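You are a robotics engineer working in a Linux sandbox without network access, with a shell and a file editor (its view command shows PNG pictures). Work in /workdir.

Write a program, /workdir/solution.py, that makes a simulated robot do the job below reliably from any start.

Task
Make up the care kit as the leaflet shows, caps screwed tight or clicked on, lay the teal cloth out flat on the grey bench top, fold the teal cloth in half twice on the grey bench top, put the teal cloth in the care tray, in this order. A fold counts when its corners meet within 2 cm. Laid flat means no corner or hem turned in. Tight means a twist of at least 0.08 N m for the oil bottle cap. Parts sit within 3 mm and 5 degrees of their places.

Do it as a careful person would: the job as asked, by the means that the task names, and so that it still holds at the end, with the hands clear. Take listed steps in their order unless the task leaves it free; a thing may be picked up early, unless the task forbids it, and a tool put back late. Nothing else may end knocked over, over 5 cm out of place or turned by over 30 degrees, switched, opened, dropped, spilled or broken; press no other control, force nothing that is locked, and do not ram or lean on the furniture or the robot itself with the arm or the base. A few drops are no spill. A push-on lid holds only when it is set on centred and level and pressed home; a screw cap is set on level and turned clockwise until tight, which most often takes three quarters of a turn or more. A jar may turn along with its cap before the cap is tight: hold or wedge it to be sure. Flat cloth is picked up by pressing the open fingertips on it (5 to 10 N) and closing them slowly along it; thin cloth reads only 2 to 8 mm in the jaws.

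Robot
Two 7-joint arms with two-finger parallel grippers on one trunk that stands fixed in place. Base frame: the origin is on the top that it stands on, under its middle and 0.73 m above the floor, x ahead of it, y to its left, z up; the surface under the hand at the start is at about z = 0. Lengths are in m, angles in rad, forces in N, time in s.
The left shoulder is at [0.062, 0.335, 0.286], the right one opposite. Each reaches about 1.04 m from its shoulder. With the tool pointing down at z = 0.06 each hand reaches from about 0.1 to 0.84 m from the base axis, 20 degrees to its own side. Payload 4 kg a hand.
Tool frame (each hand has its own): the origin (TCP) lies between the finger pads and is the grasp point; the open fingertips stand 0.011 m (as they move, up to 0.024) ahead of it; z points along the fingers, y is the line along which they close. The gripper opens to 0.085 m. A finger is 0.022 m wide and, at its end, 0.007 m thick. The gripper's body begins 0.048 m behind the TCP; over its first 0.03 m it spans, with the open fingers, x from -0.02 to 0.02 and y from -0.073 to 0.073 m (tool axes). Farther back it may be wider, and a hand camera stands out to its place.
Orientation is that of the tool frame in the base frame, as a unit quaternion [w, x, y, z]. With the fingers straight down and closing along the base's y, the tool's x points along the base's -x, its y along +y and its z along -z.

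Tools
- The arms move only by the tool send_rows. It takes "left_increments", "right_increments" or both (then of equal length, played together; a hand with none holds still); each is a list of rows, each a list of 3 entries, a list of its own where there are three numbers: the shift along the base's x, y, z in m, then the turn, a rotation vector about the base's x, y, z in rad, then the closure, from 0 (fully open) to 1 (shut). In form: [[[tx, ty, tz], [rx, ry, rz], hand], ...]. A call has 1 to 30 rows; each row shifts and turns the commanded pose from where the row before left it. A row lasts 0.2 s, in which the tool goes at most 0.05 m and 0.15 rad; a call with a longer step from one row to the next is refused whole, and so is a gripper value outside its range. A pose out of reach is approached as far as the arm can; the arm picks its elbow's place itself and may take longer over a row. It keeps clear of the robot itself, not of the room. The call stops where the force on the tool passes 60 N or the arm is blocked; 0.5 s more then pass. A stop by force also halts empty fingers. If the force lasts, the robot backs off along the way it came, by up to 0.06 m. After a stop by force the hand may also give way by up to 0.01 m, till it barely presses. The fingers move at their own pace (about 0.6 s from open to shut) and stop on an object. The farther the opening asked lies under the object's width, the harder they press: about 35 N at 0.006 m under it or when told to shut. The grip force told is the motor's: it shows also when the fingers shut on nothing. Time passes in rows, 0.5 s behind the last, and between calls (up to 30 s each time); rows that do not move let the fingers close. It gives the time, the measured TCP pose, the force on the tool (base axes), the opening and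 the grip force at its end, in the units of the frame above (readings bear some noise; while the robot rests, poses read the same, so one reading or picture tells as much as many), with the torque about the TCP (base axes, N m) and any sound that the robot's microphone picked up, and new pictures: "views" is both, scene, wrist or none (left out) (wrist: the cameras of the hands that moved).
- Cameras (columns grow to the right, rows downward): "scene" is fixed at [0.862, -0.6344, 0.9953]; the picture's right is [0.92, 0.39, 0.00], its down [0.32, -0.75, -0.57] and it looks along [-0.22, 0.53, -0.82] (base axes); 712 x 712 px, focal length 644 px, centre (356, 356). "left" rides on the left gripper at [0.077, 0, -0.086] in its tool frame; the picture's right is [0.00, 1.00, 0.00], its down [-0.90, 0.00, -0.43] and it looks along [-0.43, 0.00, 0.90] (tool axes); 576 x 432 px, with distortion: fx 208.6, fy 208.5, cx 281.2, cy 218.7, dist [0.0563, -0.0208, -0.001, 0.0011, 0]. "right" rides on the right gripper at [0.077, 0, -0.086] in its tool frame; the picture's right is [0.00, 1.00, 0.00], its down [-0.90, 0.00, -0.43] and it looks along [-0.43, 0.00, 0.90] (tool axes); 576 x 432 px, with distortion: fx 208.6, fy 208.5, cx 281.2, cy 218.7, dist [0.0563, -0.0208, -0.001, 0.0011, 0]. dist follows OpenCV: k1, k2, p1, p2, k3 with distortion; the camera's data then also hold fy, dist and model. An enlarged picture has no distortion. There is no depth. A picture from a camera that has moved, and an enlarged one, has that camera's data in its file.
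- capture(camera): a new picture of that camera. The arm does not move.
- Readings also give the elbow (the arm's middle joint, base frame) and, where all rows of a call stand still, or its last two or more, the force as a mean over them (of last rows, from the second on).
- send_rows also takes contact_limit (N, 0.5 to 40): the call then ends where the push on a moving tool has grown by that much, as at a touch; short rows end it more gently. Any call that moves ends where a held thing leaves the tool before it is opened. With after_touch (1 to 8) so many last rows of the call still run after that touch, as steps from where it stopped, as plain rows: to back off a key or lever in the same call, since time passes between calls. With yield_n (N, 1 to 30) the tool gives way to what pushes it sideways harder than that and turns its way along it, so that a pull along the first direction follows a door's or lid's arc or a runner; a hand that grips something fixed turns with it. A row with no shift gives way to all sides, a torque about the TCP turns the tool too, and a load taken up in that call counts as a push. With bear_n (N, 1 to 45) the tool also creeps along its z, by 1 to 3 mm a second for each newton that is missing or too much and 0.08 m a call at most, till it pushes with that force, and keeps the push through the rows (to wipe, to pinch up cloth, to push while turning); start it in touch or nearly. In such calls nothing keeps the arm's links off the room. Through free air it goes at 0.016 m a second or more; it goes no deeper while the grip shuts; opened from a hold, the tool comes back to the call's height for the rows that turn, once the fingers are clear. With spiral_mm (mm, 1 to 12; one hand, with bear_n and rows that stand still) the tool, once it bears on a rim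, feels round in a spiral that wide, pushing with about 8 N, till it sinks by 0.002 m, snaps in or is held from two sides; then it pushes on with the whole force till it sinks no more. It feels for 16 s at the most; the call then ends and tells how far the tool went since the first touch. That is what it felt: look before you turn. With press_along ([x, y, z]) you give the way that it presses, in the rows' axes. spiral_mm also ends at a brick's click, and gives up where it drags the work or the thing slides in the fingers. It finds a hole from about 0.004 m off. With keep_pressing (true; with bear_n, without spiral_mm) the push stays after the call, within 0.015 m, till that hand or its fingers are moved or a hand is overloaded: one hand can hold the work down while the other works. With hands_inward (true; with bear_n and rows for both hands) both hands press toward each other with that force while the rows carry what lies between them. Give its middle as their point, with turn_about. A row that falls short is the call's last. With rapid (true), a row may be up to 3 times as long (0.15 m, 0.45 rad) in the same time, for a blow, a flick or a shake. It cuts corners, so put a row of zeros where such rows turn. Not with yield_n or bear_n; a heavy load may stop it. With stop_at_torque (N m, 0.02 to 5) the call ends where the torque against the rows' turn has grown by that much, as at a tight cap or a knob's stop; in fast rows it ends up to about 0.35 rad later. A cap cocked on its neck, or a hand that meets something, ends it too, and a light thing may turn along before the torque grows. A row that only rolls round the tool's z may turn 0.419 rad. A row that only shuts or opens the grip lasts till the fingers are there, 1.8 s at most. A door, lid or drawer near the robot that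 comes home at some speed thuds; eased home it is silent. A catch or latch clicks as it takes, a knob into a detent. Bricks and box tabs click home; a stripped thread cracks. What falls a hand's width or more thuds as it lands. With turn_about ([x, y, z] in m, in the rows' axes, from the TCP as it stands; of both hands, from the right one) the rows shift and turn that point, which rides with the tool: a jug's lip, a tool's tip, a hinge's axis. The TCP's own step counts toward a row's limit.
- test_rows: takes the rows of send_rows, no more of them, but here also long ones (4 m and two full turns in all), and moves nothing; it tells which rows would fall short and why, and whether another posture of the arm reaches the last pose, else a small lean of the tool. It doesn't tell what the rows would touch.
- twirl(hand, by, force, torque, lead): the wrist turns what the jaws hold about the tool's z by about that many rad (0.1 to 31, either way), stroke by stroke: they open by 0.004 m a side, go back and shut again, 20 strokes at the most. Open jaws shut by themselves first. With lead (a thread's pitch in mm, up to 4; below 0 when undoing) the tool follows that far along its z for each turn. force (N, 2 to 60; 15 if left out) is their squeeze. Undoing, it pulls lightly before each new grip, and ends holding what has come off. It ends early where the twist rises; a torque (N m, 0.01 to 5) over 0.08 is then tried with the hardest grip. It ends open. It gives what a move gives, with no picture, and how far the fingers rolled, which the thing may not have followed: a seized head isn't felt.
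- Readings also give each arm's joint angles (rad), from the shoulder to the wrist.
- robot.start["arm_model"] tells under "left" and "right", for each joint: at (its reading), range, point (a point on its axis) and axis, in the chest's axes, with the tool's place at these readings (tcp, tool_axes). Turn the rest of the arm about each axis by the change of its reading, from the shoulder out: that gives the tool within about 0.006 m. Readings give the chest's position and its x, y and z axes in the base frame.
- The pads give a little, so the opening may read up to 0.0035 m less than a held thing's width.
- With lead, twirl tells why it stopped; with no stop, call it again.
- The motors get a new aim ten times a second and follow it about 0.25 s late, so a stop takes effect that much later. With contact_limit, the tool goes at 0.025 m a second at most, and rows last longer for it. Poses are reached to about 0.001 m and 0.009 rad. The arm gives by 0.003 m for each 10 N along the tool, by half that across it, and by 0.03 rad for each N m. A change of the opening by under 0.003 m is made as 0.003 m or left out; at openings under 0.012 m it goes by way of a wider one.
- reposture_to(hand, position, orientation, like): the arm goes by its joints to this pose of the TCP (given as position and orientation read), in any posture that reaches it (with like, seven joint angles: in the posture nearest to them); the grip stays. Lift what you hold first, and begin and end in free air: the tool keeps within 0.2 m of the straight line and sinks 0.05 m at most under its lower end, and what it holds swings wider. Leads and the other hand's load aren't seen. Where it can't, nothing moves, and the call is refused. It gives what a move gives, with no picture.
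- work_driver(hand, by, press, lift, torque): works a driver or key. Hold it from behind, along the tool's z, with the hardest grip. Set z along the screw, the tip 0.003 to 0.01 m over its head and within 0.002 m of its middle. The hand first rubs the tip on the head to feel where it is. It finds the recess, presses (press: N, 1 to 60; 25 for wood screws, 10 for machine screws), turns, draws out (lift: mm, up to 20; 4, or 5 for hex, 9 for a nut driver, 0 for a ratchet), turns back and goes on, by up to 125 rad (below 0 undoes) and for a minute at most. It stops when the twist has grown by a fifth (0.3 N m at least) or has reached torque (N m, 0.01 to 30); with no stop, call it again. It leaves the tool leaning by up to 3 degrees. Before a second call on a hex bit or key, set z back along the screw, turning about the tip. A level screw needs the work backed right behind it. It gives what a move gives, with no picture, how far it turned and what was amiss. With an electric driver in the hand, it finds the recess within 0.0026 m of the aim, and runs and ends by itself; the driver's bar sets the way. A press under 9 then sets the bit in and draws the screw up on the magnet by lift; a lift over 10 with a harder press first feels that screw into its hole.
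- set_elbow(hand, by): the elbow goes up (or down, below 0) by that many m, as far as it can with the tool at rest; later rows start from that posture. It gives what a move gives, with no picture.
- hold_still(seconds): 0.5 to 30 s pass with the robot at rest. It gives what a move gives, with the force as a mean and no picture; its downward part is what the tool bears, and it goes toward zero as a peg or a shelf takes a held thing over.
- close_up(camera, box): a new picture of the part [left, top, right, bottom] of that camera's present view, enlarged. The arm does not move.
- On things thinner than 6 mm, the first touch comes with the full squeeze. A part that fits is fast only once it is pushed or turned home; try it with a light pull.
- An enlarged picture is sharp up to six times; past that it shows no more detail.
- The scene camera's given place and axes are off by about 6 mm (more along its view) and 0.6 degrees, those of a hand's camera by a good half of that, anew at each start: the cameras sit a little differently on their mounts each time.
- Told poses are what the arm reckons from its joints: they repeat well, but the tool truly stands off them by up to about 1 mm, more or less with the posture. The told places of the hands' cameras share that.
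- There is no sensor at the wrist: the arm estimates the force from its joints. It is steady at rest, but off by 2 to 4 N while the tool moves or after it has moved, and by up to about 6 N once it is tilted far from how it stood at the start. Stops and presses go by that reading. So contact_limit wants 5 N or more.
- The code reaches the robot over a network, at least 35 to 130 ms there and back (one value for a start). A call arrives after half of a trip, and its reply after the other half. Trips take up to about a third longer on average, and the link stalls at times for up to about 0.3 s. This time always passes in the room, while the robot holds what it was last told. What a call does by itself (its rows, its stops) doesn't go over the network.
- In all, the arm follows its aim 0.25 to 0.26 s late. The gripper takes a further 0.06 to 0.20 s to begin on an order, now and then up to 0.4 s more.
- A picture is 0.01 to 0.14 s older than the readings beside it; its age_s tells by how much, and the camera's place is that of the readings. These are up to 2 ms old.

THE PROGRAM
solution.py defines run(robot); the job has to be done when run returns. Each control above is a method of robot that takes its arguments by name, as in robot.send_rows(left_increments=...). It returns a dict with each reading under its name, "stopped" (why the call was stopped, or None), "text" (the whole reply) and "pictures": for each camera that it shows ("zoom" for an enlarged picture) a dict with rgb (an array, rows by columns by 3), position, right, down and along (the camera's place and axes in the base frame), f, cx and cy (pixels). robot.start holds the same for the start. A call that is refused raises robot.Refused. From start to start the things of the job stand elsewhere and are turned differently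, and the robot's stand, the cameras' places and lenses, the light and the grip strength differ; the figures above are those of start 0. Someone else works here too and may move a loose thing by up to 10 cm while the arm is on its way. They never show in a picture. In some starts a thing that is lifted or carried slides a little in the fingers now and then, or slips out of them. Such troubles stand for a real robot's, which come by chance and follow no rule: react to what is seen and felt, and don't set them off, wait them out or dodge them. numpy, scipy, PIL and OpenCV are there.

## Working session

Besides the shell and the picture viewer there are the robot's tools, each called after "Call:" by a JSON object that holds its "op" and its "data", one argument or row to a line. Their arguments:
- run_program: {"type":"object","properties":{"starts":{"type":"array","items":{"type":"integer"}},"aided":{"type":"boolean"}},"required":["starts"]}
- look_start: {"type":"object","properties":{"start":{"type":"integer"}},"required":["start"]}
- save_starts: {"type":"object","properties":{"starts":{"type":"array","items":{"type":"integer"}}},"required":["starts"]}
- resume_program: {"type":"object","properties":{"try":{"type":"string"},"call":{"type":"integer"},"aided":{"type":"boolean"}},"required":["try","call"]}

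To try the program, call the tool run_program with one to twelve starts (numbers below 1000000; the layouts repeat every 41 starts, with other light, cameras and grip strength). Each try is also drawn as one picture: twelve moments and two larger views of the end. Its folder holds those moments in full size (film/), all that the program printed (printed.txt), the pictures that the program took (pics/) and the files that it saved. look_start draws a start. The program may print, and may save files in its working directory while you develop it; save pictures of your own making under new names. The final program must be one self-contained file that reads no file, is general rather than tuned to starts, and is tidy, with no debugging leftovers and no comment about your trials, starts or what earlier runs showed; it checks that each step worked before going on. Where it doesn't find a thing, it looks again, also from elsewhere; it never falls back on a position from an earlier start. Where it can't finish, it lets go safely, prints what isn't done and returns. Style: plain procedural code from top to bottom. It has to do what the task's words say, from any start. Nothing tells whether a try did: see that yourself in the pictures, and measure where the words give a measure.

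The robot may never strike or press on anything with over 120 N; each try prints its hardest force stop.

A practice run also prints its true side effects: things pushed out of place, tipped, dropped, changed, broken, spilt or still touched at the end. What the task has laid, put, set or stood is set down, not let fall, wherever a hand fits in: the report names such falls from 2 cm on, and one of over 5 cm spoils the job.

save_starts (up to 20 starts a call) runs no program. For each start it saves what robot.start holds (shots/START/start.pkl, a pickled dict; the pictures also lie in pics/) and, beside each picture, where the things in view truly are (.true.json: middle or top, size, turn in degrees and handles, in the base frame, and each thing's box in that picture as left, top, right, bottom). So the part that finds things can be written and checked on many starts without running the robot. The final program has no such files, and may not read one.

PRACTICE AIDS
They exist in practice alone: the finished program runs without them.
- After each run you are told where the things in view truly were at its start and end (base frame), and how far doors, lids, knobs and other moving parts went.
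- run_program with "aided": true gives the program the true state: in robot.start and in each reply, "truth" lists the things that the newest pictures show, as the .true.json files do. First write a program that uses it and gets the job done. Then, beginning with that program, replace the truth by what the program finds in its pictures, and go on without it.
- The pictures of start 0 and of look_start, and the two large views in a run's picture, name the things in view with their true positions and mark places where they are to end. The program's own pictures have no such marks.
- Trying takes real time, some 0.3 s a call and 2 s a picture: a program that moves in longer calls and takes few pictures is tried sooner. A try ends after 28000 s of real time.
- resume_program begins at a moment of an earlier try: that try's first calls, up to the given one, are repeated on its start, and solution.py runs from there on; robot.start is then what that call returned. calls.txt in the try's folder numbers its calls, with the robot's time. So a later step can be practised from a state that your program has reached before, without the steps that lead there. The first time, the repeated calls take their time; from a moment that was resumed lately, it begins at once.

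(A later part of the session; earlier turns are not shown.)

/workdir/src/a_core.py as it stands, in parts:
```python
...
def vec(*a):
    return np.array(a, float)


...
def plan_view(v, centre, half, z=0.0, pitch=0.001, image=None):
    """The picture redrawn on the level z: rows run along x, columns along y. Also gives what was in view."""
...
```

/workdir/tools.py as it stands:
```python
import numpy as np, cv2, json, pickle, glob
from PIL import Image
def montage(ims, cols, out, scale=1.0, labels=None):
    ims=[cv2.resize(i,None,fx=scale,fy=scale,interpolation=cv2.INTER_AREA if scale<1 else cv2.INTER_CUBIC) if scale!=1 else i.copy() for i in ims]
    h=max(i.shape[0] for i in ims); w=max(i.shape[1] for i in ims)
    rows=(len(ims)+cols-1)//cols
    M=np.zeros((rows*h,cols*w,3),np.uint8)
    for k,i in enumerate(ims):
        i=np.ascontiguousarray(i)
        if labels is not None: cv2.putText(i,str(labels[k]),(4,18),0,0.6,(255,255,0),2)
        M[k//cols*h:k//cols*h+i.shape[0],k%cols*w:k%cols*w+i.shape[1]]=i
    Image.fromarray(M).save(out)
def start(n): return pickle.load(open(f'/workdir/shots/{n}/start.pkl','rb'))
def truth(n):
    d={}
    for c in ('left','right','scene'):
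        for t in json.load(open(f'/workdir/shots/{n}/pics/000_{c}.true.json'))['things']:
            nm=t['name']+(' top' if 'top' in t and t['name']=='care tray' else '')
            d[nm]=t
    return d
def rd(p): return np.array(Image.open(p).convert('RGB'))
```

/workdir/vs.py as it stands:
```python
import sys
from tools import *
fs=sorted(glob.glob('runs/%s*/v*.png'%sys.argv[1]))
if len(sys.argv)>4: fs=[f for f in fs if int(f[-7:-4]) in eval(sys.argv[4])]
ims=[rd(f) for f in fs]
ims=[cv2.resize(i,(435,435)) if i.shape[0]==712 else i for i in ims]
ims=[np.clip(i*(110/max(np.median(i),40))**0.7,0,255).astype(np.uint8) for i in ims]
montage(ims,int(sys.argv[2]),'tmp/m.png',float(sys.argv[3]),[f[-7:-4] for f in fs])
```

```bash
cd /workdir && cat src/c_cloth.py && cat exp/c6.py
```

```text
# ---------------------------------------------------------------- seeing the cloth

CLOTH = 0.293
WORK = vec(0.545, -0.11, 0)


def balanced(v):
    """The picture with its colours scaled so that the bench top is white."""
    colours = cv2.GaussianBlur(v["rgb"], (0, 0), 0.8).astype(np.float32) + 2
    flat, seen = plan_view(v, WORK, 0.3, pitch=0.005, image=colours)
    samples = flat[seen]
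    samples = samples[samples[:, 1] > np.percentile(samples[:, 1], 30)]
    redness = samples[:, 0] / samples[:, 1]
    return colours / np.median(samples[redness > np.percentile(redness, 40)], 0)


def teal(v):
    r, g, b = np.moveaxis(balanced(v), -1, 0)
    return ((g - r) / (g + r) > 0.12) & (abs(g - b) / (g + b) < 0.13) & (g > 0.1)


def outline(v, z=0.003):
    """The cloth's outline, counterclockwise with a point every millimetre."""
    mask, _ = plan_view(v, WORK, 0.45, z, image=teal(v).astype(np.uint8) * 255)
    mask = cv2.morphologyEx((mask > 127).astype(np.uint8), cv2.MORPH_CLOSE, np.ones((5, 5), np.uint8))
    contours, _ = cv2.findContours(mask, cv2.RETR_EXTERNAL, cv2.CHAIN_APPROX_NONE)
    if not contours:
        return None
    P = (max(contours, key=cv2.contourArea)[:, 0, ::-1] + 0.5) * 0.001 - 0.45 + WORK[:2]
    P = ndimage.gaussian_filter1d(P if spread(P) > 0 else P[::-1], 1.2, axis=0, mode="wrap")
    way = np.r_[0, np.cumsum(np.linalg.norm(np.roll(P, -1, 0) - P, axis=1))]
    steps = np.arange(0, way[-1], 0.001)
    S["dbg"] = v
    return np.column_stack([np.interp(steps, way[:-1], P[:, 0]), np.interp(steps, way[:-1], P[:, 1]), 0 * steps])


def spread(P):
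    """The share of the open cloth's area that an outline encloses."""
    return float(np.sum(P[:, 0] * np.roll(P[:, 1], -1) - P[:, 1] * np.roll(P[:, 0], -1))) / 2 / CLOTH ** 2


def look_at_cloth(centre=WORK):
    R = down(-np.pi / 2)
    move({"right": (hand_for_eye("right", at(centre + vec(-0.02, 0.06, 0), 0.45), R), R, OPEN),
          "left": (vec(0.5, 0.3, 0.34), down(-np.pi), OPEN)})
    return outline(snap("right", centre, 0.28, 0.0))


def turning(P, reach):
    before, after = P - np.roll(P, reach, 0), np.roll(P, -reach, 0) - P
    return np.arctan2(np.cross(before, after)[:, 2], (before * after).sum(1))


def vertices(P):
    turn = turning(P, 10) + turning(P, 22)
    return np.flatnonzero((turn == ndimage.maximum_filter1d(turn, 31, mode="wrap")) & (turn > 1.1))


def inward(P, i):
    return unit(unit(P[i - 40] - P[i]) + unit(P[(i + 40) % len(P)] - P[i]))


def corners_of(P):
    """The corners of a nearly square or oblong outline, counterclockwise."""
    u = heading(np.radians(cv2.minAreaRect((P[:, :2] * 1000).astype(np.float32))[2]))
    w = np.cross(EZ, u)
    return np.array([P[np.argmax(P @ d)] for d in (u + w, w - u, -u - w, u - w)])


def sides_of(K):
    return np.linalg.norm(np.roll(K, -1, 0) - K, axis=1)


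def dent(P, K):
    """How far the outline strays from the straight sides between its corners."""
    along = (np.roll(K, -1, 0) - K) / sides_of(K)[:, None]
    return float(abs(np.cross(along[:, None], P - K[:, None])[..., 2].min(0)).max())


def lies_flat(P):
    K = corners_of(P)
    diagonals = np.linalg.norm(K[:2] - K[2:], axis=1)
    trace("FLAT", spread(P), sides_of(K), diagonals, dent(P, K))
    return sides_of(K).min() > CLOTH - 0.013 and diagonals.min() > CLOTH * 2 ** 0.5 - 0.016 and dent(P, K) < 0.009


def hems(P, trailing):
    """Pairs of the outline's vertices, the likeliest ends of a hem first."""
    found, n = [], len(P)
    for i in vertices(P):
        for j in vertices(P):
            run, length = P[(i + np.arange((j - i) % n + 1)) % n], norm(P[j] - P[i])
            if length < 0.19 or len(run) > 420:
                continue
            u = unit(P[j] - P[i])
            w = np.cross(EZ, u)
            bulge = (run - P[i]) @ w
            angles = [np.arctan2(d @ w, d @ t) for d, t in ((P[i - 35] - P[i], u), (P[(j + 35) % n] - P[j], -u))]
            skew = [min(abs(a - np.pi / 2), 0.8) for a in angles]
            score = min(length, CLOTH) - 4 * max(0, length - CLOTH - 0.01) + 2 * bulge.min() - bulge.max()
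            score -= 0.07 * min(skew) + 0.04 * max(skew)
            if trailing is not None:
                behind = (P @ trailing).max() - P[[i, j]] @ trailing
                score -= 0.4 * behind.min() + 0.1 * behind.max()
            found.append((score, i, j))
    return sorted(found, reverse=True)


# ---------------------------------------------------------------- handling the cloth

BITE = 0.046


def tips(h):
    return S[h]["p"] + reach_of_tips(S[h]["gap"]) * S[h]["R"][:, 2]


def holds(h):
    return 0.0007 < S[h]["gap"] < 0.03


def done(reply):
    return reply["done"]


def tips_at(h, p, yaw, gap=0.0, splay=None):
    """The pose with the fingertips' lowest edge at p. Near the bench both fingers stay level."""
    R = down(yaw) if splay is None else rot(splay) @ down(yaw)
    R = leaned(h, p, R, R[:, 1] if p[2] < 0.06 else None)
    return p + EZ * 0.011 * abs(R[2, 0]) - reach_of_tips(gap) * R[:, 2], R


def pinch(grips, gap=BITE, level=0.002, force=7):
    """Presses the open fingers on the cloth and shuts them. grips: for each hand a point, a yaw and a splay."""
    poses = {h: tips_at(h, at(p, level + 0.001), yaw, gap, splay) for h, (p, yaw, splay) in grips.items()}
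    if not done(move({h: (p + 0.11 * EZ, R, gap) for h, (p, R) in poses.items()}, poses)):
        return False
    move({**{h: () for h in grips}, "rows": 3}, {**{h: (None, None, 0.0) for h in grips}, "rows": 5, "ease": True},
         {"rows": 1}, bear_n=force)
    trace("GAPS", [S[h]["gap"] for h in grips])
    return all(map(holds, grips))


def unpinch(outward, gap=BITE):
    """Spreads the pinched pleats on the bench again, the outer fingers smoothing them outward, and lifts off."""
    move({**{h: () for h in outward}, "rows": 2},
         {**{h: (S[h]["p"] + d * (gap / 2 + 0.003), None, gap) for h, d in outward.items()}, "rows": 4, "ease": True},
         bear_n=5)
    move({h: (S[h]["p"] + 0.11 * EZ,) for h in outward})


def trail_out(h):
    """Lets the cloth hang from one hand and draws it out along the middle of the free bench."""
    other = HANDS[h == "left"]
    side, yaw = SIDE_OF[h], yaw_of(S[h]["R"])
    move({other: (at(S[other]["p"], max(S[other]["p"][2], 0.2)), None, OPEN)},
         {other: (vec(0.5, WORK[1] - 0.38 * side, 0.3), down(yaw_of(S[other]["R"])))})
    move({h: (at(S[h]["p"], max(S[h]["p"][2], 0.2)),)},
         {h: tips_at(h, WORK + vec(-0.02, -0.12 * side, 0.33), yaw), "speed": 0.18},
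         {h: tips_at(h, WORK + vec(-0.02, 0.17 * side, 0.02), yaw), "speed": 0.18})
    move({h: (None, None, BITE), "rows": 3}, {h: (S[h]["p"] + 0.12 * EZ,)})


def put_down():
    """Ends a lift that went wrong with the cloth on the bench and both hands empty."""
    held = [h for h in HANDS if holds(h)]
    if len(held) == 1 and tips(held[0])[2] > 0.03:
        return trail_out(held[0])
    if held:
        move({h: (at(S[h]["p"], min(0.04, S[h]["p"][2])),) for h in held})
    move({"left": (None, None, BITE), "right": (None, None, BITE), "rows": 3},
         {h: (at(S[h]["p"], max(0.15, S[h]["p"][2])),) for h in HANDS})


def abreast(middle, span, yaws, line=np.pi / 2, splay=0.0, speed=0.18):
    """A leg that ends with the hands span apart along a line, the left one ahead; yaws count from that line."""
    leg = {"speed": speed}
    for h, side in SIDE_OF.items():
        out = side * heading(line)
        leg[h] = tips_at(h, middle + out * span / 2, yaws[h] + line, 0.0, np.cross(EZ, out) * splay)
    return leg


def pull_taut(limit):
    """Draws the hands apart till the cloth is taut; gives the span that leaves it just so."""
    for _ in range(3):
        span = norm(tips("left") - tips("right"))
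        if span > limit - 0.004:
            return limit
        move({h: (S[h]["p"] + side * EY * (limit - span) / 2,) for h, side in SIDE_OF.items()}, contact_limit=5)
        if S["right"]["force"][1] - S["left"]["force"][1] > 4.5 or not all(map(holds, HANDS)):
            break
    return norm(tips("left") - tips("right")) - 0.012


def easy_yaw(h, p, closing, turn, avoid):
    """Of the two yaws that close the fingers along a line, the one that suits the wrist and the camera."""
    def cost(yaw):
        later = WORK + vec(0, 0.13 * SIDE_OF[h], 0.3)
        most, turns = roll_along(h, [(at(p, 0.03), down(yaw)), (later, down(yaw + turn))])
        return 10 * max(0, most - 2.6) + 10 * (turns[1] > 3) + 0.05 * turns[0] + max(0, -heading(yaw) @ avoid)
    return min((bearing(closing) + np.pi / 2, bearing(closing) - np.pi / 2), key=cost)


def lift_and_lay(ends, outward, outer, limit):
    """Lifts the cloth at two points, pulls it taut and lays it down with the held edge leading."""
    if (ends[0] - ends[1]) @ vec(-0.25, 1, 0) < 0:
        ends, outward = ends[::-1], outward[::-1]
    line, span, middle = bearing(ends[0] - ends[1]), norm(ends[0] - ends[1]), (ends[0] + ends[1]) / 2
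    turn = wrap(np.pi / 2 - line)
    way = EX * np.sign(outer @ heading(-turn)) if outer is not None else EX
    yaws = {h: easy_yaw(h, p, d, turn, (middle - p) / span * 6) - line for h, p, d in zip(HANDS, ends, outward)}
    if not pinch({h: (p, yaws[h] + line, None) for h, p in zip(HANDS, ends)}):
        return None
    span -= 0.01
    rise = [abreast(at(middle + t * (WORK - middle), 0.04 + 0.27 * t), span, yaws, line + t * turn, speed=0.24)
            for t in (0, 0.33, 0.67, 1)]
    if not done(move(*rise)):
        return None
    span = pull_taut(limit)
    trace("SPAN", span, way[0], S["left"]["force"], S["right"]["force"])
    first = WORK - 0.168 * way
    if not all(map(holds, HANDS)) or not done(move(abreast(at(first, 0.29), span, yaws, speed=0.12), {"rows": 4})):
        return None
    snap("scene", at(first, 0.15), 0.22)
    path = ((0.07, 0.232, 0.24), (0.245, 0.055, 0.18), (0.285, 0.018, 0.14), (0.295, 0.004, 0.05))
    if not done(move(*[abreast(first + s * way + z * EZ, span, yaws, speed=speed) for s, z, speed in path])):
        return None
    unpinch({h: rot(EZ * turn) @ d for h, d in zip(HANDS, outward)})
    return way


def in_reach(h, p):
    return arm_span(h, p, down(0)) < 0.83 and (p[0] > 0.39 or p[1] < -0.2)


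def open_cloth(P):
    """Lifts and lays the cloth by its likeliest hem till it lies flat; gives its outline then."""
    way, areas = None, [0.0, 0.0]
    for attempt in range(S.get("tries", 16)):
        if lies_flat(P):
            return P
        area = spread(P)
        stuck = area < 0.7 and area < max(areas[-2:]) + 0.02 and min(areas[-2:]) > 0
        choices = []
        if area > 0.42:
            for score, i, j in hems(P, None if way is None else -way)[:3]:
                if score > 0.12:
                    ends = [P[k] + 0.036 * inward(P, k) for k in (i, j)]
                    limit = CLOTH - 0.062 if area > 0.8 and norm(P[i] - P[j]) > CLOTH - 0.015 else 0.38
                    choices.append((ends, [-inward(P, k) for k in (i, j)], np.cross(P[j] - P[i], EZ), limit))
        few = np.arange(0, len(P), 4)
        far = np.linalg.norm(P[few, None] - P[few], axis=2)
        i, j = few[list(np.unravel_index(np.argmax(far), far.shape))]
        if far.max() > 0.2:
            choices.append(([P[k] + 0.026 * inward(P, k) for k in (i, j)], [-inward(P, k) for k in (i, j)], None, 0.38))
        choices = [c for c in choices if all(in_reach(h, p) for h, p in zip(HANDS, sorted(c[0], key=lambda p: -p @ vec(-0.25, 1, 0))))]
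        if choices and not stuck:
            show(P, choices[0][0], "hem" if choices[0][2] is not None else "ends")
            way = lift_and_lay(*choices[0])
            areas.append(area)
        else:
            k = max(vertices(P), key=lambda k: norm(P[k] - P.mean(0)) + 0.03 * np.sin(7.0 * attempt + k))
            p = P[k] + 0.03 * inward(P, k)
            h = "right" if in_reach("right", p) else "left"
            show(P, [p], "one")
            way, areas = None, [0.0, 0.0]
            if pinch({h: (p, easy_yaw(h, p, inward(P, k), 0, 0 * EX), None)}):
                trail_out(h)
        if way is None:
            put_down()
        P = look_at_cloth()
    return P if lies_flat(P) else None
def hands_at(x,z,span,yaw,y=WORK[1],gap=None,off=0.0):
    d={}
    for h,s in SIDE_OF.items():
        p=vec(x,y+s*span/2,z); R=down(yaw[h])
        R=leaned(h,p,R,None if z>0.06 else R[:,1])
        d[h]=(p-0.02*R[:,2],R,gap)
    return d
def variant(a,b,way,style):
    ang,ins_side,ins_hem,gap,press,spread=style
    u=unit(a-b); w=-way*np.cross(u,EZ)
    turn=wrap(bearing(u)-np.pi/2)
    g={'left':a-ins_side*u+ins_hem*w,'right':b+ins_side*u+ins_hem*w}
    out={h:vec(way*np.sin(ang),s*np.cos(ang),0) for h,s in SIDE_OF.items()}
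    yaw={h:-np.pi+wrap(2*(bearing(out[h])-np.pi/2))/2 for h in HANDS}
    if not pinch({h:(g[h],on_table(h,g[h],yaw[h]+turn)) for h in HANDS},gap): return False
    if not raise_pair(yaw,turn): return False
    span=stretch(0.33)-0.012
    def X(s): return (0.372+s if way>0 else 0.715-s)
    move(dict(hands_at(X(0.0),0.295,span,yaw),speed=0.12),{'rows':5})
    snap('scene',vec(X(0),-0.11,0.15),0.2)
    r=move(dict(hands_at(X(0.07),0.235,span,yaw),speed=0.24),dict(hands_at(X(0.245),0.055,span,yaw),speed=0.18),dict(hands_at(X(0.29),0.018,span,yaw),speed=0.15),dict(hands_at(X(0.30),0.007,span,yaw),speed=0.05))
    if r['stopped'] or r['short']: return False
    o={'bear_n':press} if press else {}
    move({'left':(),'right':(),'rows':2},{**{h:(S[h]['p']+out[h]*spread,None,gap) for h in HANDS},'rows':4,'ease':True},**o)
    move({h:(S[h]['p']+vec(0,0,0.1),) for h in HANDS})
    return True

def duo(c,z,line,span,yaw,splay=0.0,gap=None):
    d={}
    for h,s in SIDE_OF.items():
        p=at(c+s*heading(line)*span/2,z); R=rot(np.cross(EZ,heading(line))*s*splay)@down(yaw[h]+line)
        R=leaned(h,p,R,None if z>0.06 else R[:,1])
        d[h]=(p-0.02*R[:,2],R,gap)
    return d
def crease(a,b,line2,way,end,length,thick,splay,gap,yaw):
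    line=bearing(a-b); span=norm(a-b); c=(a+b)/2
    D=duo(c,0.0,line,span,yaw,splay)
    move(duo(c,0.15,line,span+0.08,yaw,splay,gap))
    if not pinch({h:(p,D[h][1]) for h,p in zip(HANDS,(a,b))},gap,depth=0.002+thick): return False
    d=way*heading(line2-np.pi/2)
    def P(s,z,sp): return dict(duo(end-s*d,z,line2,span,yaw,splay),speed=sp)
    r=move(dict(duo(c,length*0.7,line,span,yaw,splay),speed=0.15),dict(duo(c,length+0.025,line,span,yaw,splay),speed=0.15),P(length+0.03,length+0.01,0.12),{'rows':4})
    snap('scene',at(end-0.17*d,0.08),0.16)
    if r['stopped'] or r['short']: return False
    r=move(P(length-0.03,length-0.04,0.2),P(0.03,0.035+thick,0.14),P(0,0.006+2*thick,0.08))
    snap('scene',at(end,0.02),0.16)
    move({**{h:(S[h]['p']+0.008*d,None,0.02+4*thick) for h in HANDS},'rows':3,'ease':True},dict({h:(S[h]['p']+0.03*d+0.012*EZ,) for h in HANDS},speed=0.06),{h:(S[h]['p']+0.04*d+0.12*EZ,) for h in HANDS})
    return True
def run(robot):
    dev_begin(robot)
    way=-1
    for k in range(4):
        P,A=look(); flat=is_flat(P,A); show(P,[],'A%.2f'%A)
        if flat and k>1: break
        K=square_fit(P)[5]
        a,b=(K[3],K[2]) if way<0 else (K[0],K[1])
        if variant(a,b,way,(np.pi/4,0.022,0.022,0.04,5,0.024)): way=-way
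        else: let_go()
    else:
        P,A=look(); is_flat(P,A); show(P,[],'A%.2f'%A)
    c,u,v,w,h,K=square_fit(P)
    a,b=(K[0]+K[3])/2,(K[1]+K[2])/2; d=unit(a-b); a,b=a-0.018*d,b+0.018*d
    crease(a,b,np.radians(125),1,vec(0.56,-0.08,0),0.145,0.002,0,0.04,{'left':-np.pi,'right':-np.pi})
    P,A=look(); show(P,[],'A%.2f'%A)
    (cx,cy),(w,h),ang=cv2.minAreaRect((P[:,:2]*1000).astype(np.float32)); c=vec(cx,cy,0)/1000
    d=heading(np.radians(ang+(90 if w>h else 0))); d*=np.sign(d[1]); w=min(w,h)/1000
    a,b=c+(w/2-0.017)*d,c-(w/2-0.017)*d
    crease(a,b,np.radians(90),1,vec(0.58,-0.08,0),0.145,0.004,0.14,0.05,{'left':-np.pi,'right':0})
    P,A=look(); show(P,[],'A%.2f'%A)
```

```bash
cd /workdir && python3 -c "
import pickle
v=pickle.load(open('runs/014_start7/v018.pkl','rb'))
for k,x in v.items():
    if k!='truth': print(k,x)
for k,x in v['truth'].items(): print(k,x)
"; python3 vs.py 014_start7 4 0.75 "[1,2,3,4,5,6,19,20,21,22,23,24]"
```

```text
camera left
f 900.0
fy 900.0
cx 357.3
cy 626.4
dist None
told_p [0.6304 0.5975 0.2616]
told_R [[-0.31327052 -0.85516079 -0.41299105]
 [-0.94965261  0.28421594  0.13183783]
 [ 0.0046361   0.43349893 -0.90114215]]
tcp [0.5561 0.622  0.1749]
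tool [[ 0.94940258 -0.3140282  -0.00458649]
 [-0.31404421 -0.94940258 -0.0033138 ]
 [-0.0033138   0.00458649 -0.99998399]]
gap 0.0853
p [0.6304 0.5975 0.2616]
R [[-0.31327052 -0.85516079 -0.41299105]
 [-0.94965261  0.28421594  0.13183783]
 [ 0.0046361   0.43349893 -0.90114215]]
id 18
care tray {'name': 'care tray', 'centre': [0.522, 0.293, 0.015], 'size': [0.198, 0.27, 0.03], 'yaw': 90.0, 'tilt': 0, 'foot_top_z': [0.0, 0.03]}
beeswax tin {'name': 'beeswax tin', 'centre': [0.696, 0.457, 0.026], 'size': [0.054, 0.054, 0.04], 'yaw': -31.0, 'tilt': 14, 'foot_top_z': [-0.003, 0.054]}
wood soap bottle {'name': 'wood soap bottle', 'centre': [0.56, 0.464, 0.054], 'size': [0.036, 0.036, 0.092], 'yaw': 90.0, 'tilt': 0, 'foot_top_z': [0.008, 0.1]}
worktop oil bottle {'name': 'worktop oil bottle', 'centre': [0.476, 0.464, 0.061], 'size': [0.042, 0.042, 0.105], 'yaw': 90.0, 'tilt': 0, 'foot_top_z': [0.008, 0.113]}
oil bottle cap {'name': 'oil bottle cap', 'centre': [0.476, 0.538, 0.017], 'size': [0.029, 0.029, 0.017], 'yaw': 90.0, 'tilt': 0, 'foot_top_z': [0.008, 0.025]}
soap bottle cap {'name': 'soap bottle cap', 'centre': [0.536, 0.602, 0.01], 'size': [0.026, 0.026, 0.019], 'yaw': 90.0, 'tilt': 0, 'foot_top_z': [0.0, 0.019]}
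beeswax tin lid {'name': 'beeswax tin lid', 'centre': [0.624, 0.617, 0.007], 'size': [0.055, 0.055, 0.013], 'yaw': 33.0, 'tilt': 0, 'foot_top_z': [0.0, 0.013]}
teal cloth {'name': 'teal cloth', 'centre': [0.499, 0.015, 0.018], 'corners': [[0.387, 0.109, 0.001], [0.505, -0.093, 0.002], [0.541, -0.095, 0.001], [0.463, 0.152, 0.002]], 'top_z': 0.052, 'own_corners': [[0.541, -0.095, 0.001], [0.521, 0.005, 0.002], [0.387, 0.109, 0.001], [0.567, 0.026, 0.01]], 'lies_open': 0.23}
grey bench top {'name': 'grey bench top', 'top': [0.34, 0.113, 0.0], 'size': [1.185, 0.78], 'yaw': 90.0}
care tray top {'name': 'care tray', 'top': [0.557, 0.293, 0.006], 'size': [0.186, 0.188], 'yaw': 90.0}
worktop care leaflet {'name': 'worktop care leaflet', 'centre': [0.26, 0.112, 0.133], 'size': [0.42, 0.193, 0.265], 'yaw': 90.0, 'tilt': 0, 'foot_top_z': [0.0, 0.265]}
care goods board {'name': 'care goods board', 'centre': [0.56, 0.5, 0.004], 'size': [0.13, 0.25, 0.008], 'yaw': 90.0, 'tilt': 0, 'foot_top_z': [0.0, 0.008]}
laser bracket {'name': 'laser bracket', 'centre': [0.76, 0.723, 0.311], 'moves': 'slides', 'axis': [0.0, 0.0, 1.0], 'now': -0.0, 'shut_open': [0.0, 0.16]}
beige shorts {'name': 'beige shorts', 'centre': [0.217, 0.555, 0.037], 'corners': [[0.08, 0.606, 0.01], [0.156, 0.434, 0.013], [0.336, 0.518, 0.005], [0.192, 0.688, 0.005]], 'top_z': 0.126, 'own_corners': [[0.226, 0.606, 0.005], [0.107, 0.599, 0.005], [0.094, 0.49, 0.009], [0.244, 0.465, 0.007]], 'lies_open': 0.19, 'neck': [0.139, 0.536, 0.005]}
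clothes tub {'name': 'clothes tub', 'centre': [0.205, 0.561, 0.03], 'size': [0.32, 0.29, 0.06], 'yaw': -180.0, 'tilt': 0, 'foot_top_z': [0.0, 0.06]}
blue quick clamp release tab {'name': 'blue quick clamp release tab', 'centre': [0.507, 0.941, 0.163], 'handles': [[0.507, 0.936, 0.163]], 'moves': 'slides', 'axis': [0.0, 1.0, -0.01], 'now': -0.0, 'shut_open': [0.0, 0.004]}
blue quick clamp {'name': 'blue quick clamp', 'centre': [0.495, 0.934, 0.163], 'size': [0.08, 0.28, 0.026], 'yaw': 90.0, 'tilt': 0, 'foot_top_z': [0.15, 0.176]}
laser pole crank {'name': 'laser pole crank', 'centre': [0.822, 0.78, 0.2], 'handles': [[0.838, 0.78, 0.184]], 'moves': 'turns', 'axis': [-1.0, 0.0, 0.0], 'pivot': [0.8, 0.78, 0.237], 'now': -0.0, 'shut_open': [0.0, 2880.0]}
blue quick clamp sliding jaw {'name': 'blue quick clamp sliding jaw', 'centre': [0.493, 0.971, 0.163], 'handles': [[0.521, 1.03, 0.162]], 'moves': 'slides', 'axis': [-1.0, 0.0, 0.0], 'now': 0.07, 'shut_open': [0.0, 0.12]}
```

View /workdir/tmp/m.png

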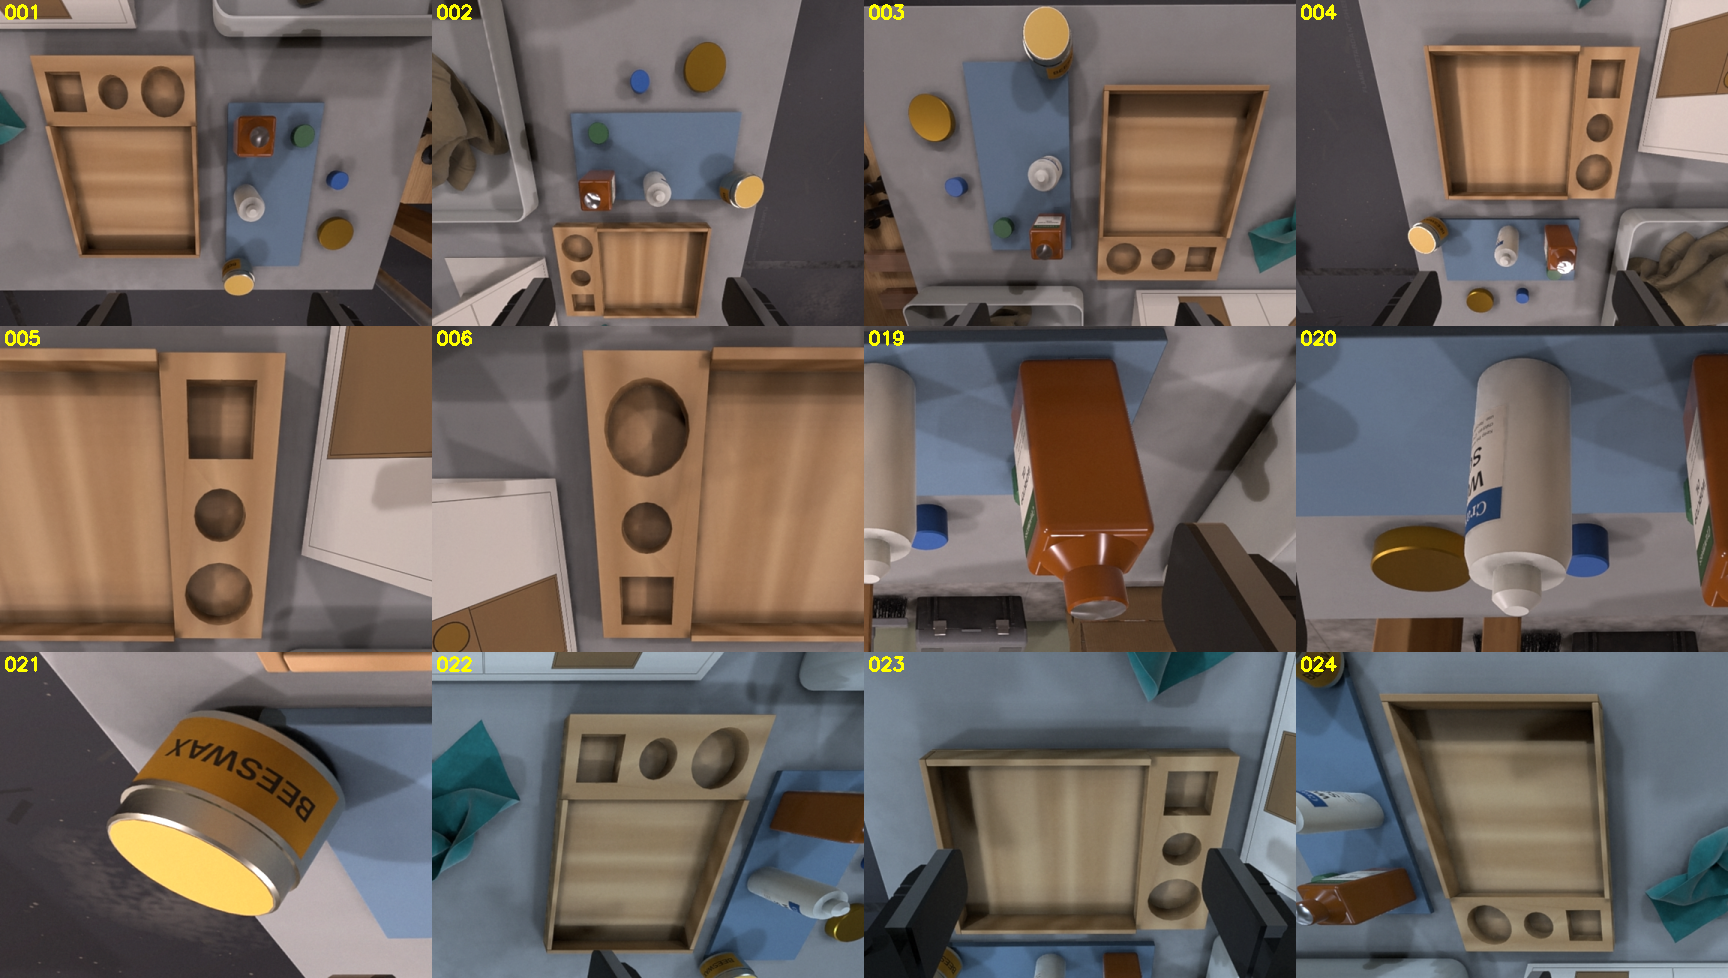

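```bash
cd /workdir && python3 - <<'E'
from tools import *
ims=[];lab=[]
for s in (1,3,8,12,13,16,18,29):
    for k in (1,3):
        ims.append(rd(f'runs/014_start{s}/v{k:03d}.png')); lab.append(f'{s}-{k}')
montage(ims,4,'tmp/m.png',0.85,lab)
E
```

```text
(no output)
```

View /workdir/tmp/m.png

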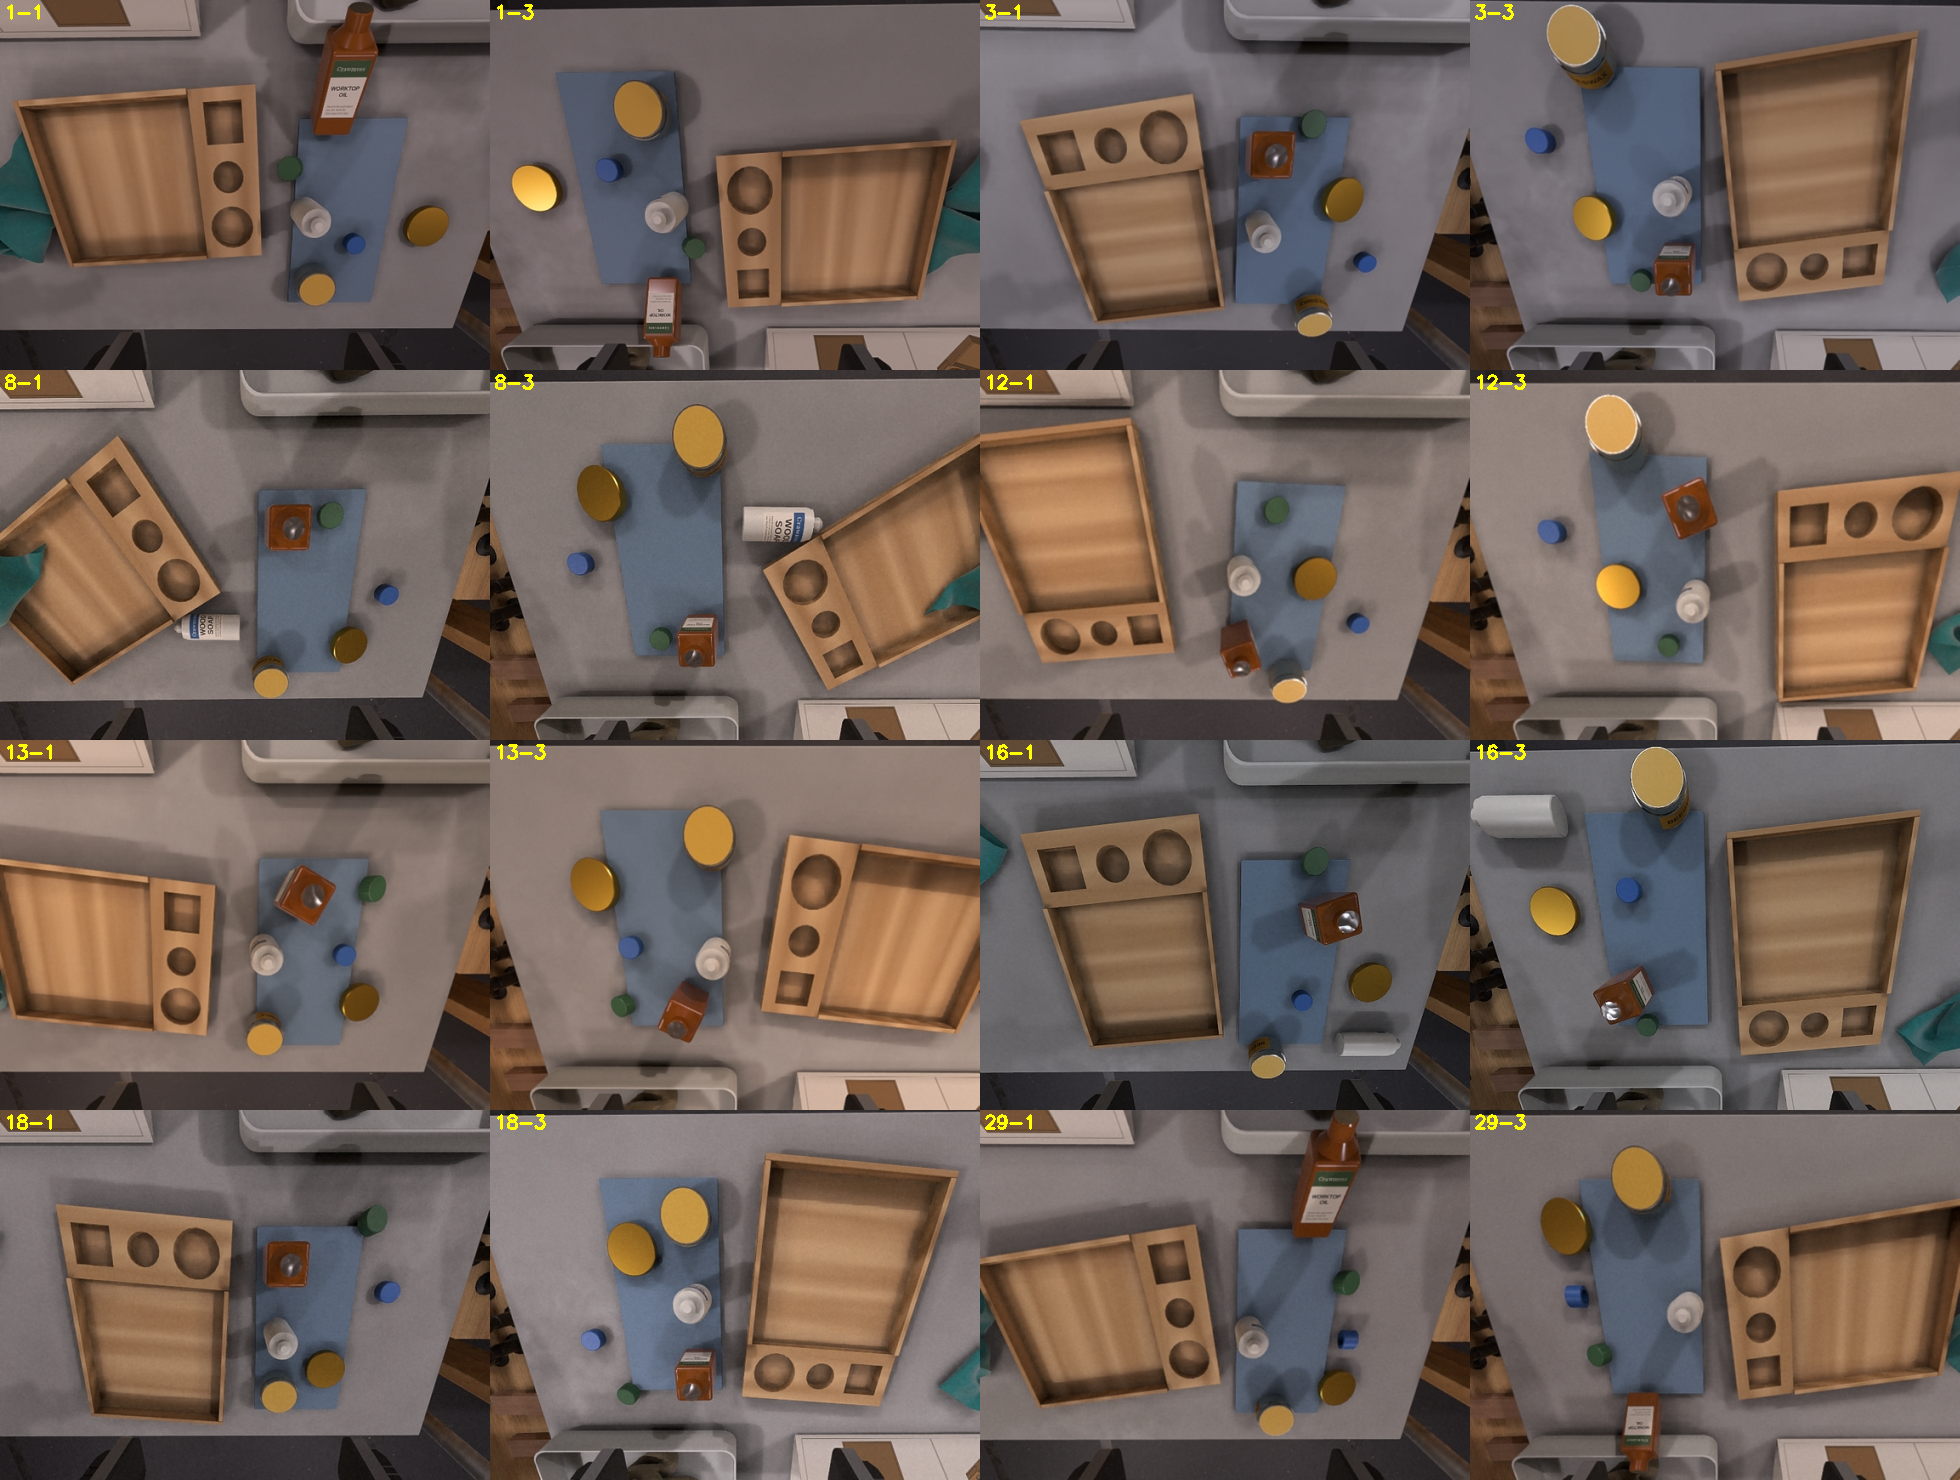

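```bash
cd /workdir && cat > kv.py <<'E'
import pickle, glob, numpy as np, cv2
from tools import *
exec(open('src/a_core.py').read())
def trace(*a): pass
def lv(s,k,run='014'):
    v=pickle.load(open(f'runs/{run}_start{s}/v{k:03d}.pkl','rb')); v['rgb']=rd(f'runs/{run}_start{s}/v{k:03d}.png'); return v
STARTS=(1,3,7,8,12,13,16,18,29)
E
python3 - <<'E'
exec(open('kv.py').read())
ims=[]
for k in (5,6):
    v=lv(7,k); img,_=plan_view(v,vec(0.427,0.293,0),0.12,0.026,pitch=0.00025); img=np.ascontiguousarray(img[240:720])
    for x in range(0,960,40): cv2.line(img,(x,0),(x,8),(255,255,0),1)
    for y in range(0,480,40): cv2.line(img,(0,y),(8,y),(255,255,0),1)
    ims.append(img)
v=lv(7,23); ims.append(cv2.resize(v['rgb'][100:400,0:576],None,fx=1.6,fy=1.6))
v=lv(7,22); ims.append(cv2.resize(v['rgb'][50:350,0:576],None,fx=1.6,fy=1.6))
montage(ims,2,'tmp/m.png')
E
```

```text
(no output)
```

View /workdir/tmp/m.png

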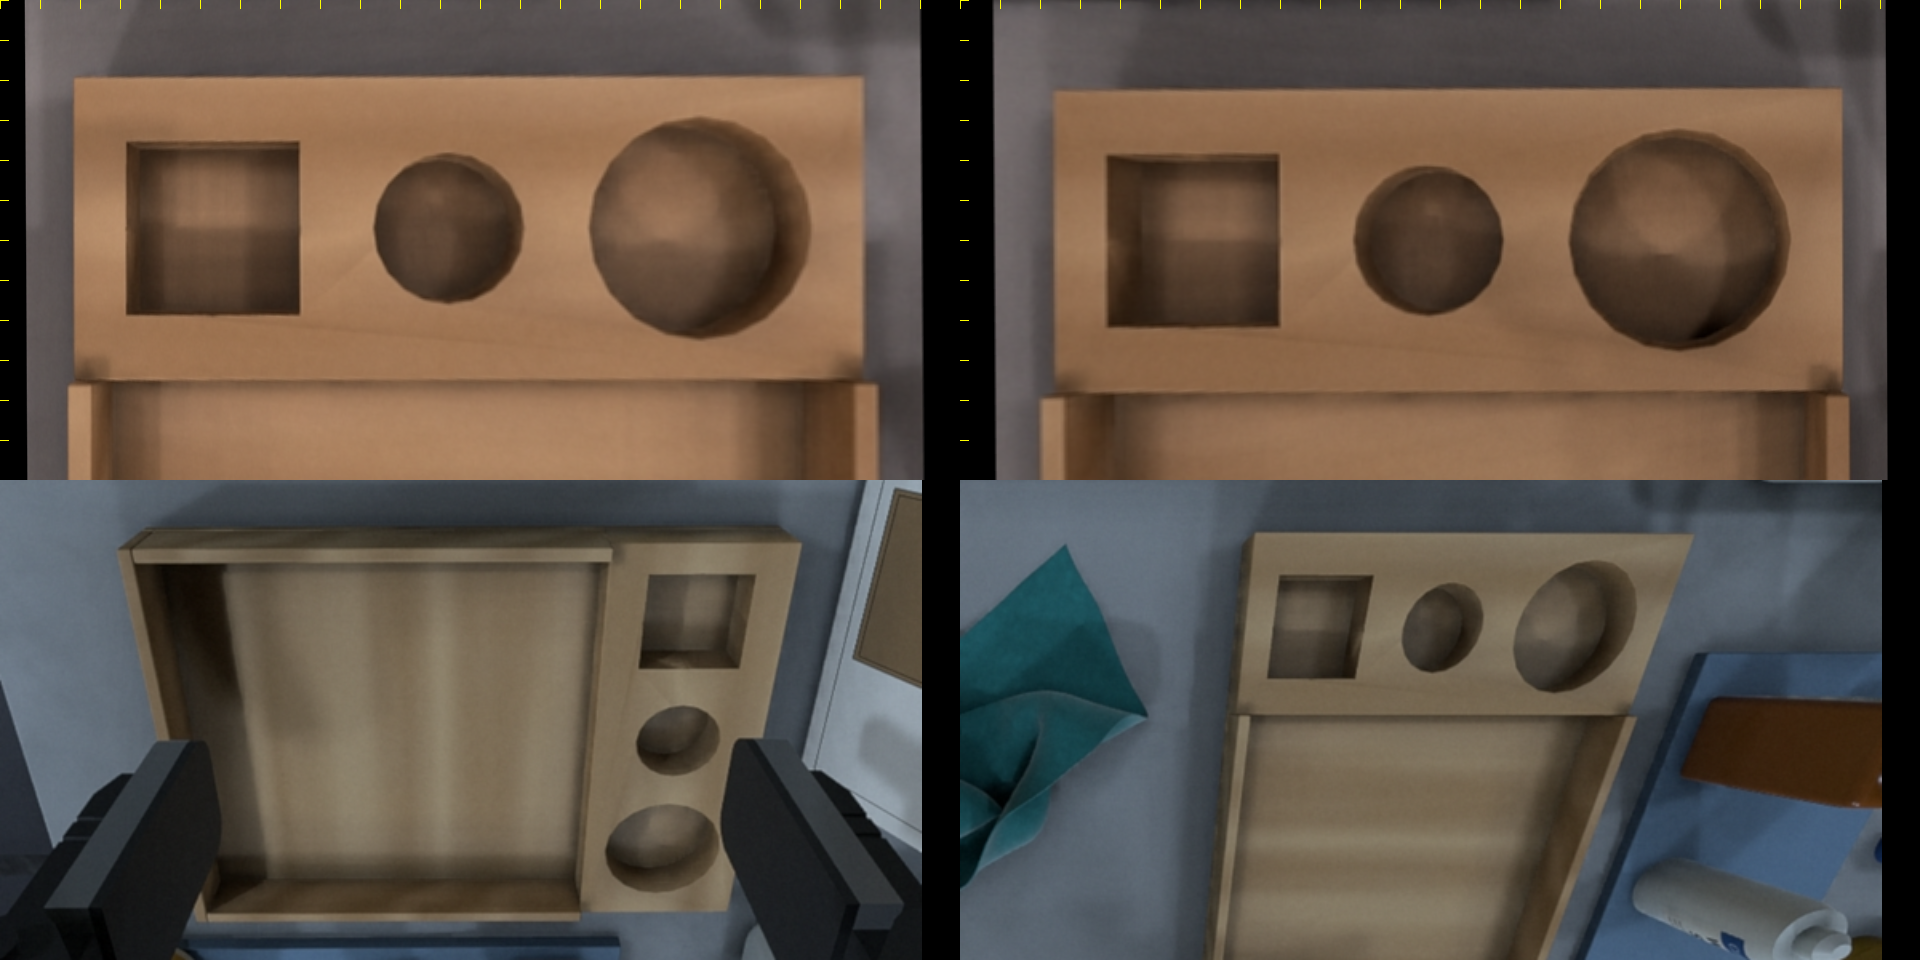

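```bash
cd /workdir
python3 - <<'E'
exec(open('kv.py').read())
ims=[lv(7,k)['rgb'] for k in (19,20,21,7,8,9,10,11,12)]
ims=[np.clip(i*1.3,0,255).astype(np.uint8) for i in ims]
montage(ims,3,'tmp/m.png',1.1)
for k in (19,20,21,7,8,9): v=lv(7,k); print(v['p'],v['f'])
E
```

```text
[0.54   0.2202 0.2012] 902.3
[0.5399 0.2203 0.2012] 1057.7
[0.5399 0.2204 0.2012] 1268.5
[0.4778 0.5232 0.2611] 593.0
[0.5627 0.5222 0.2616] 690.6
[0.6306 0.5155 0.2608] 909.3
```

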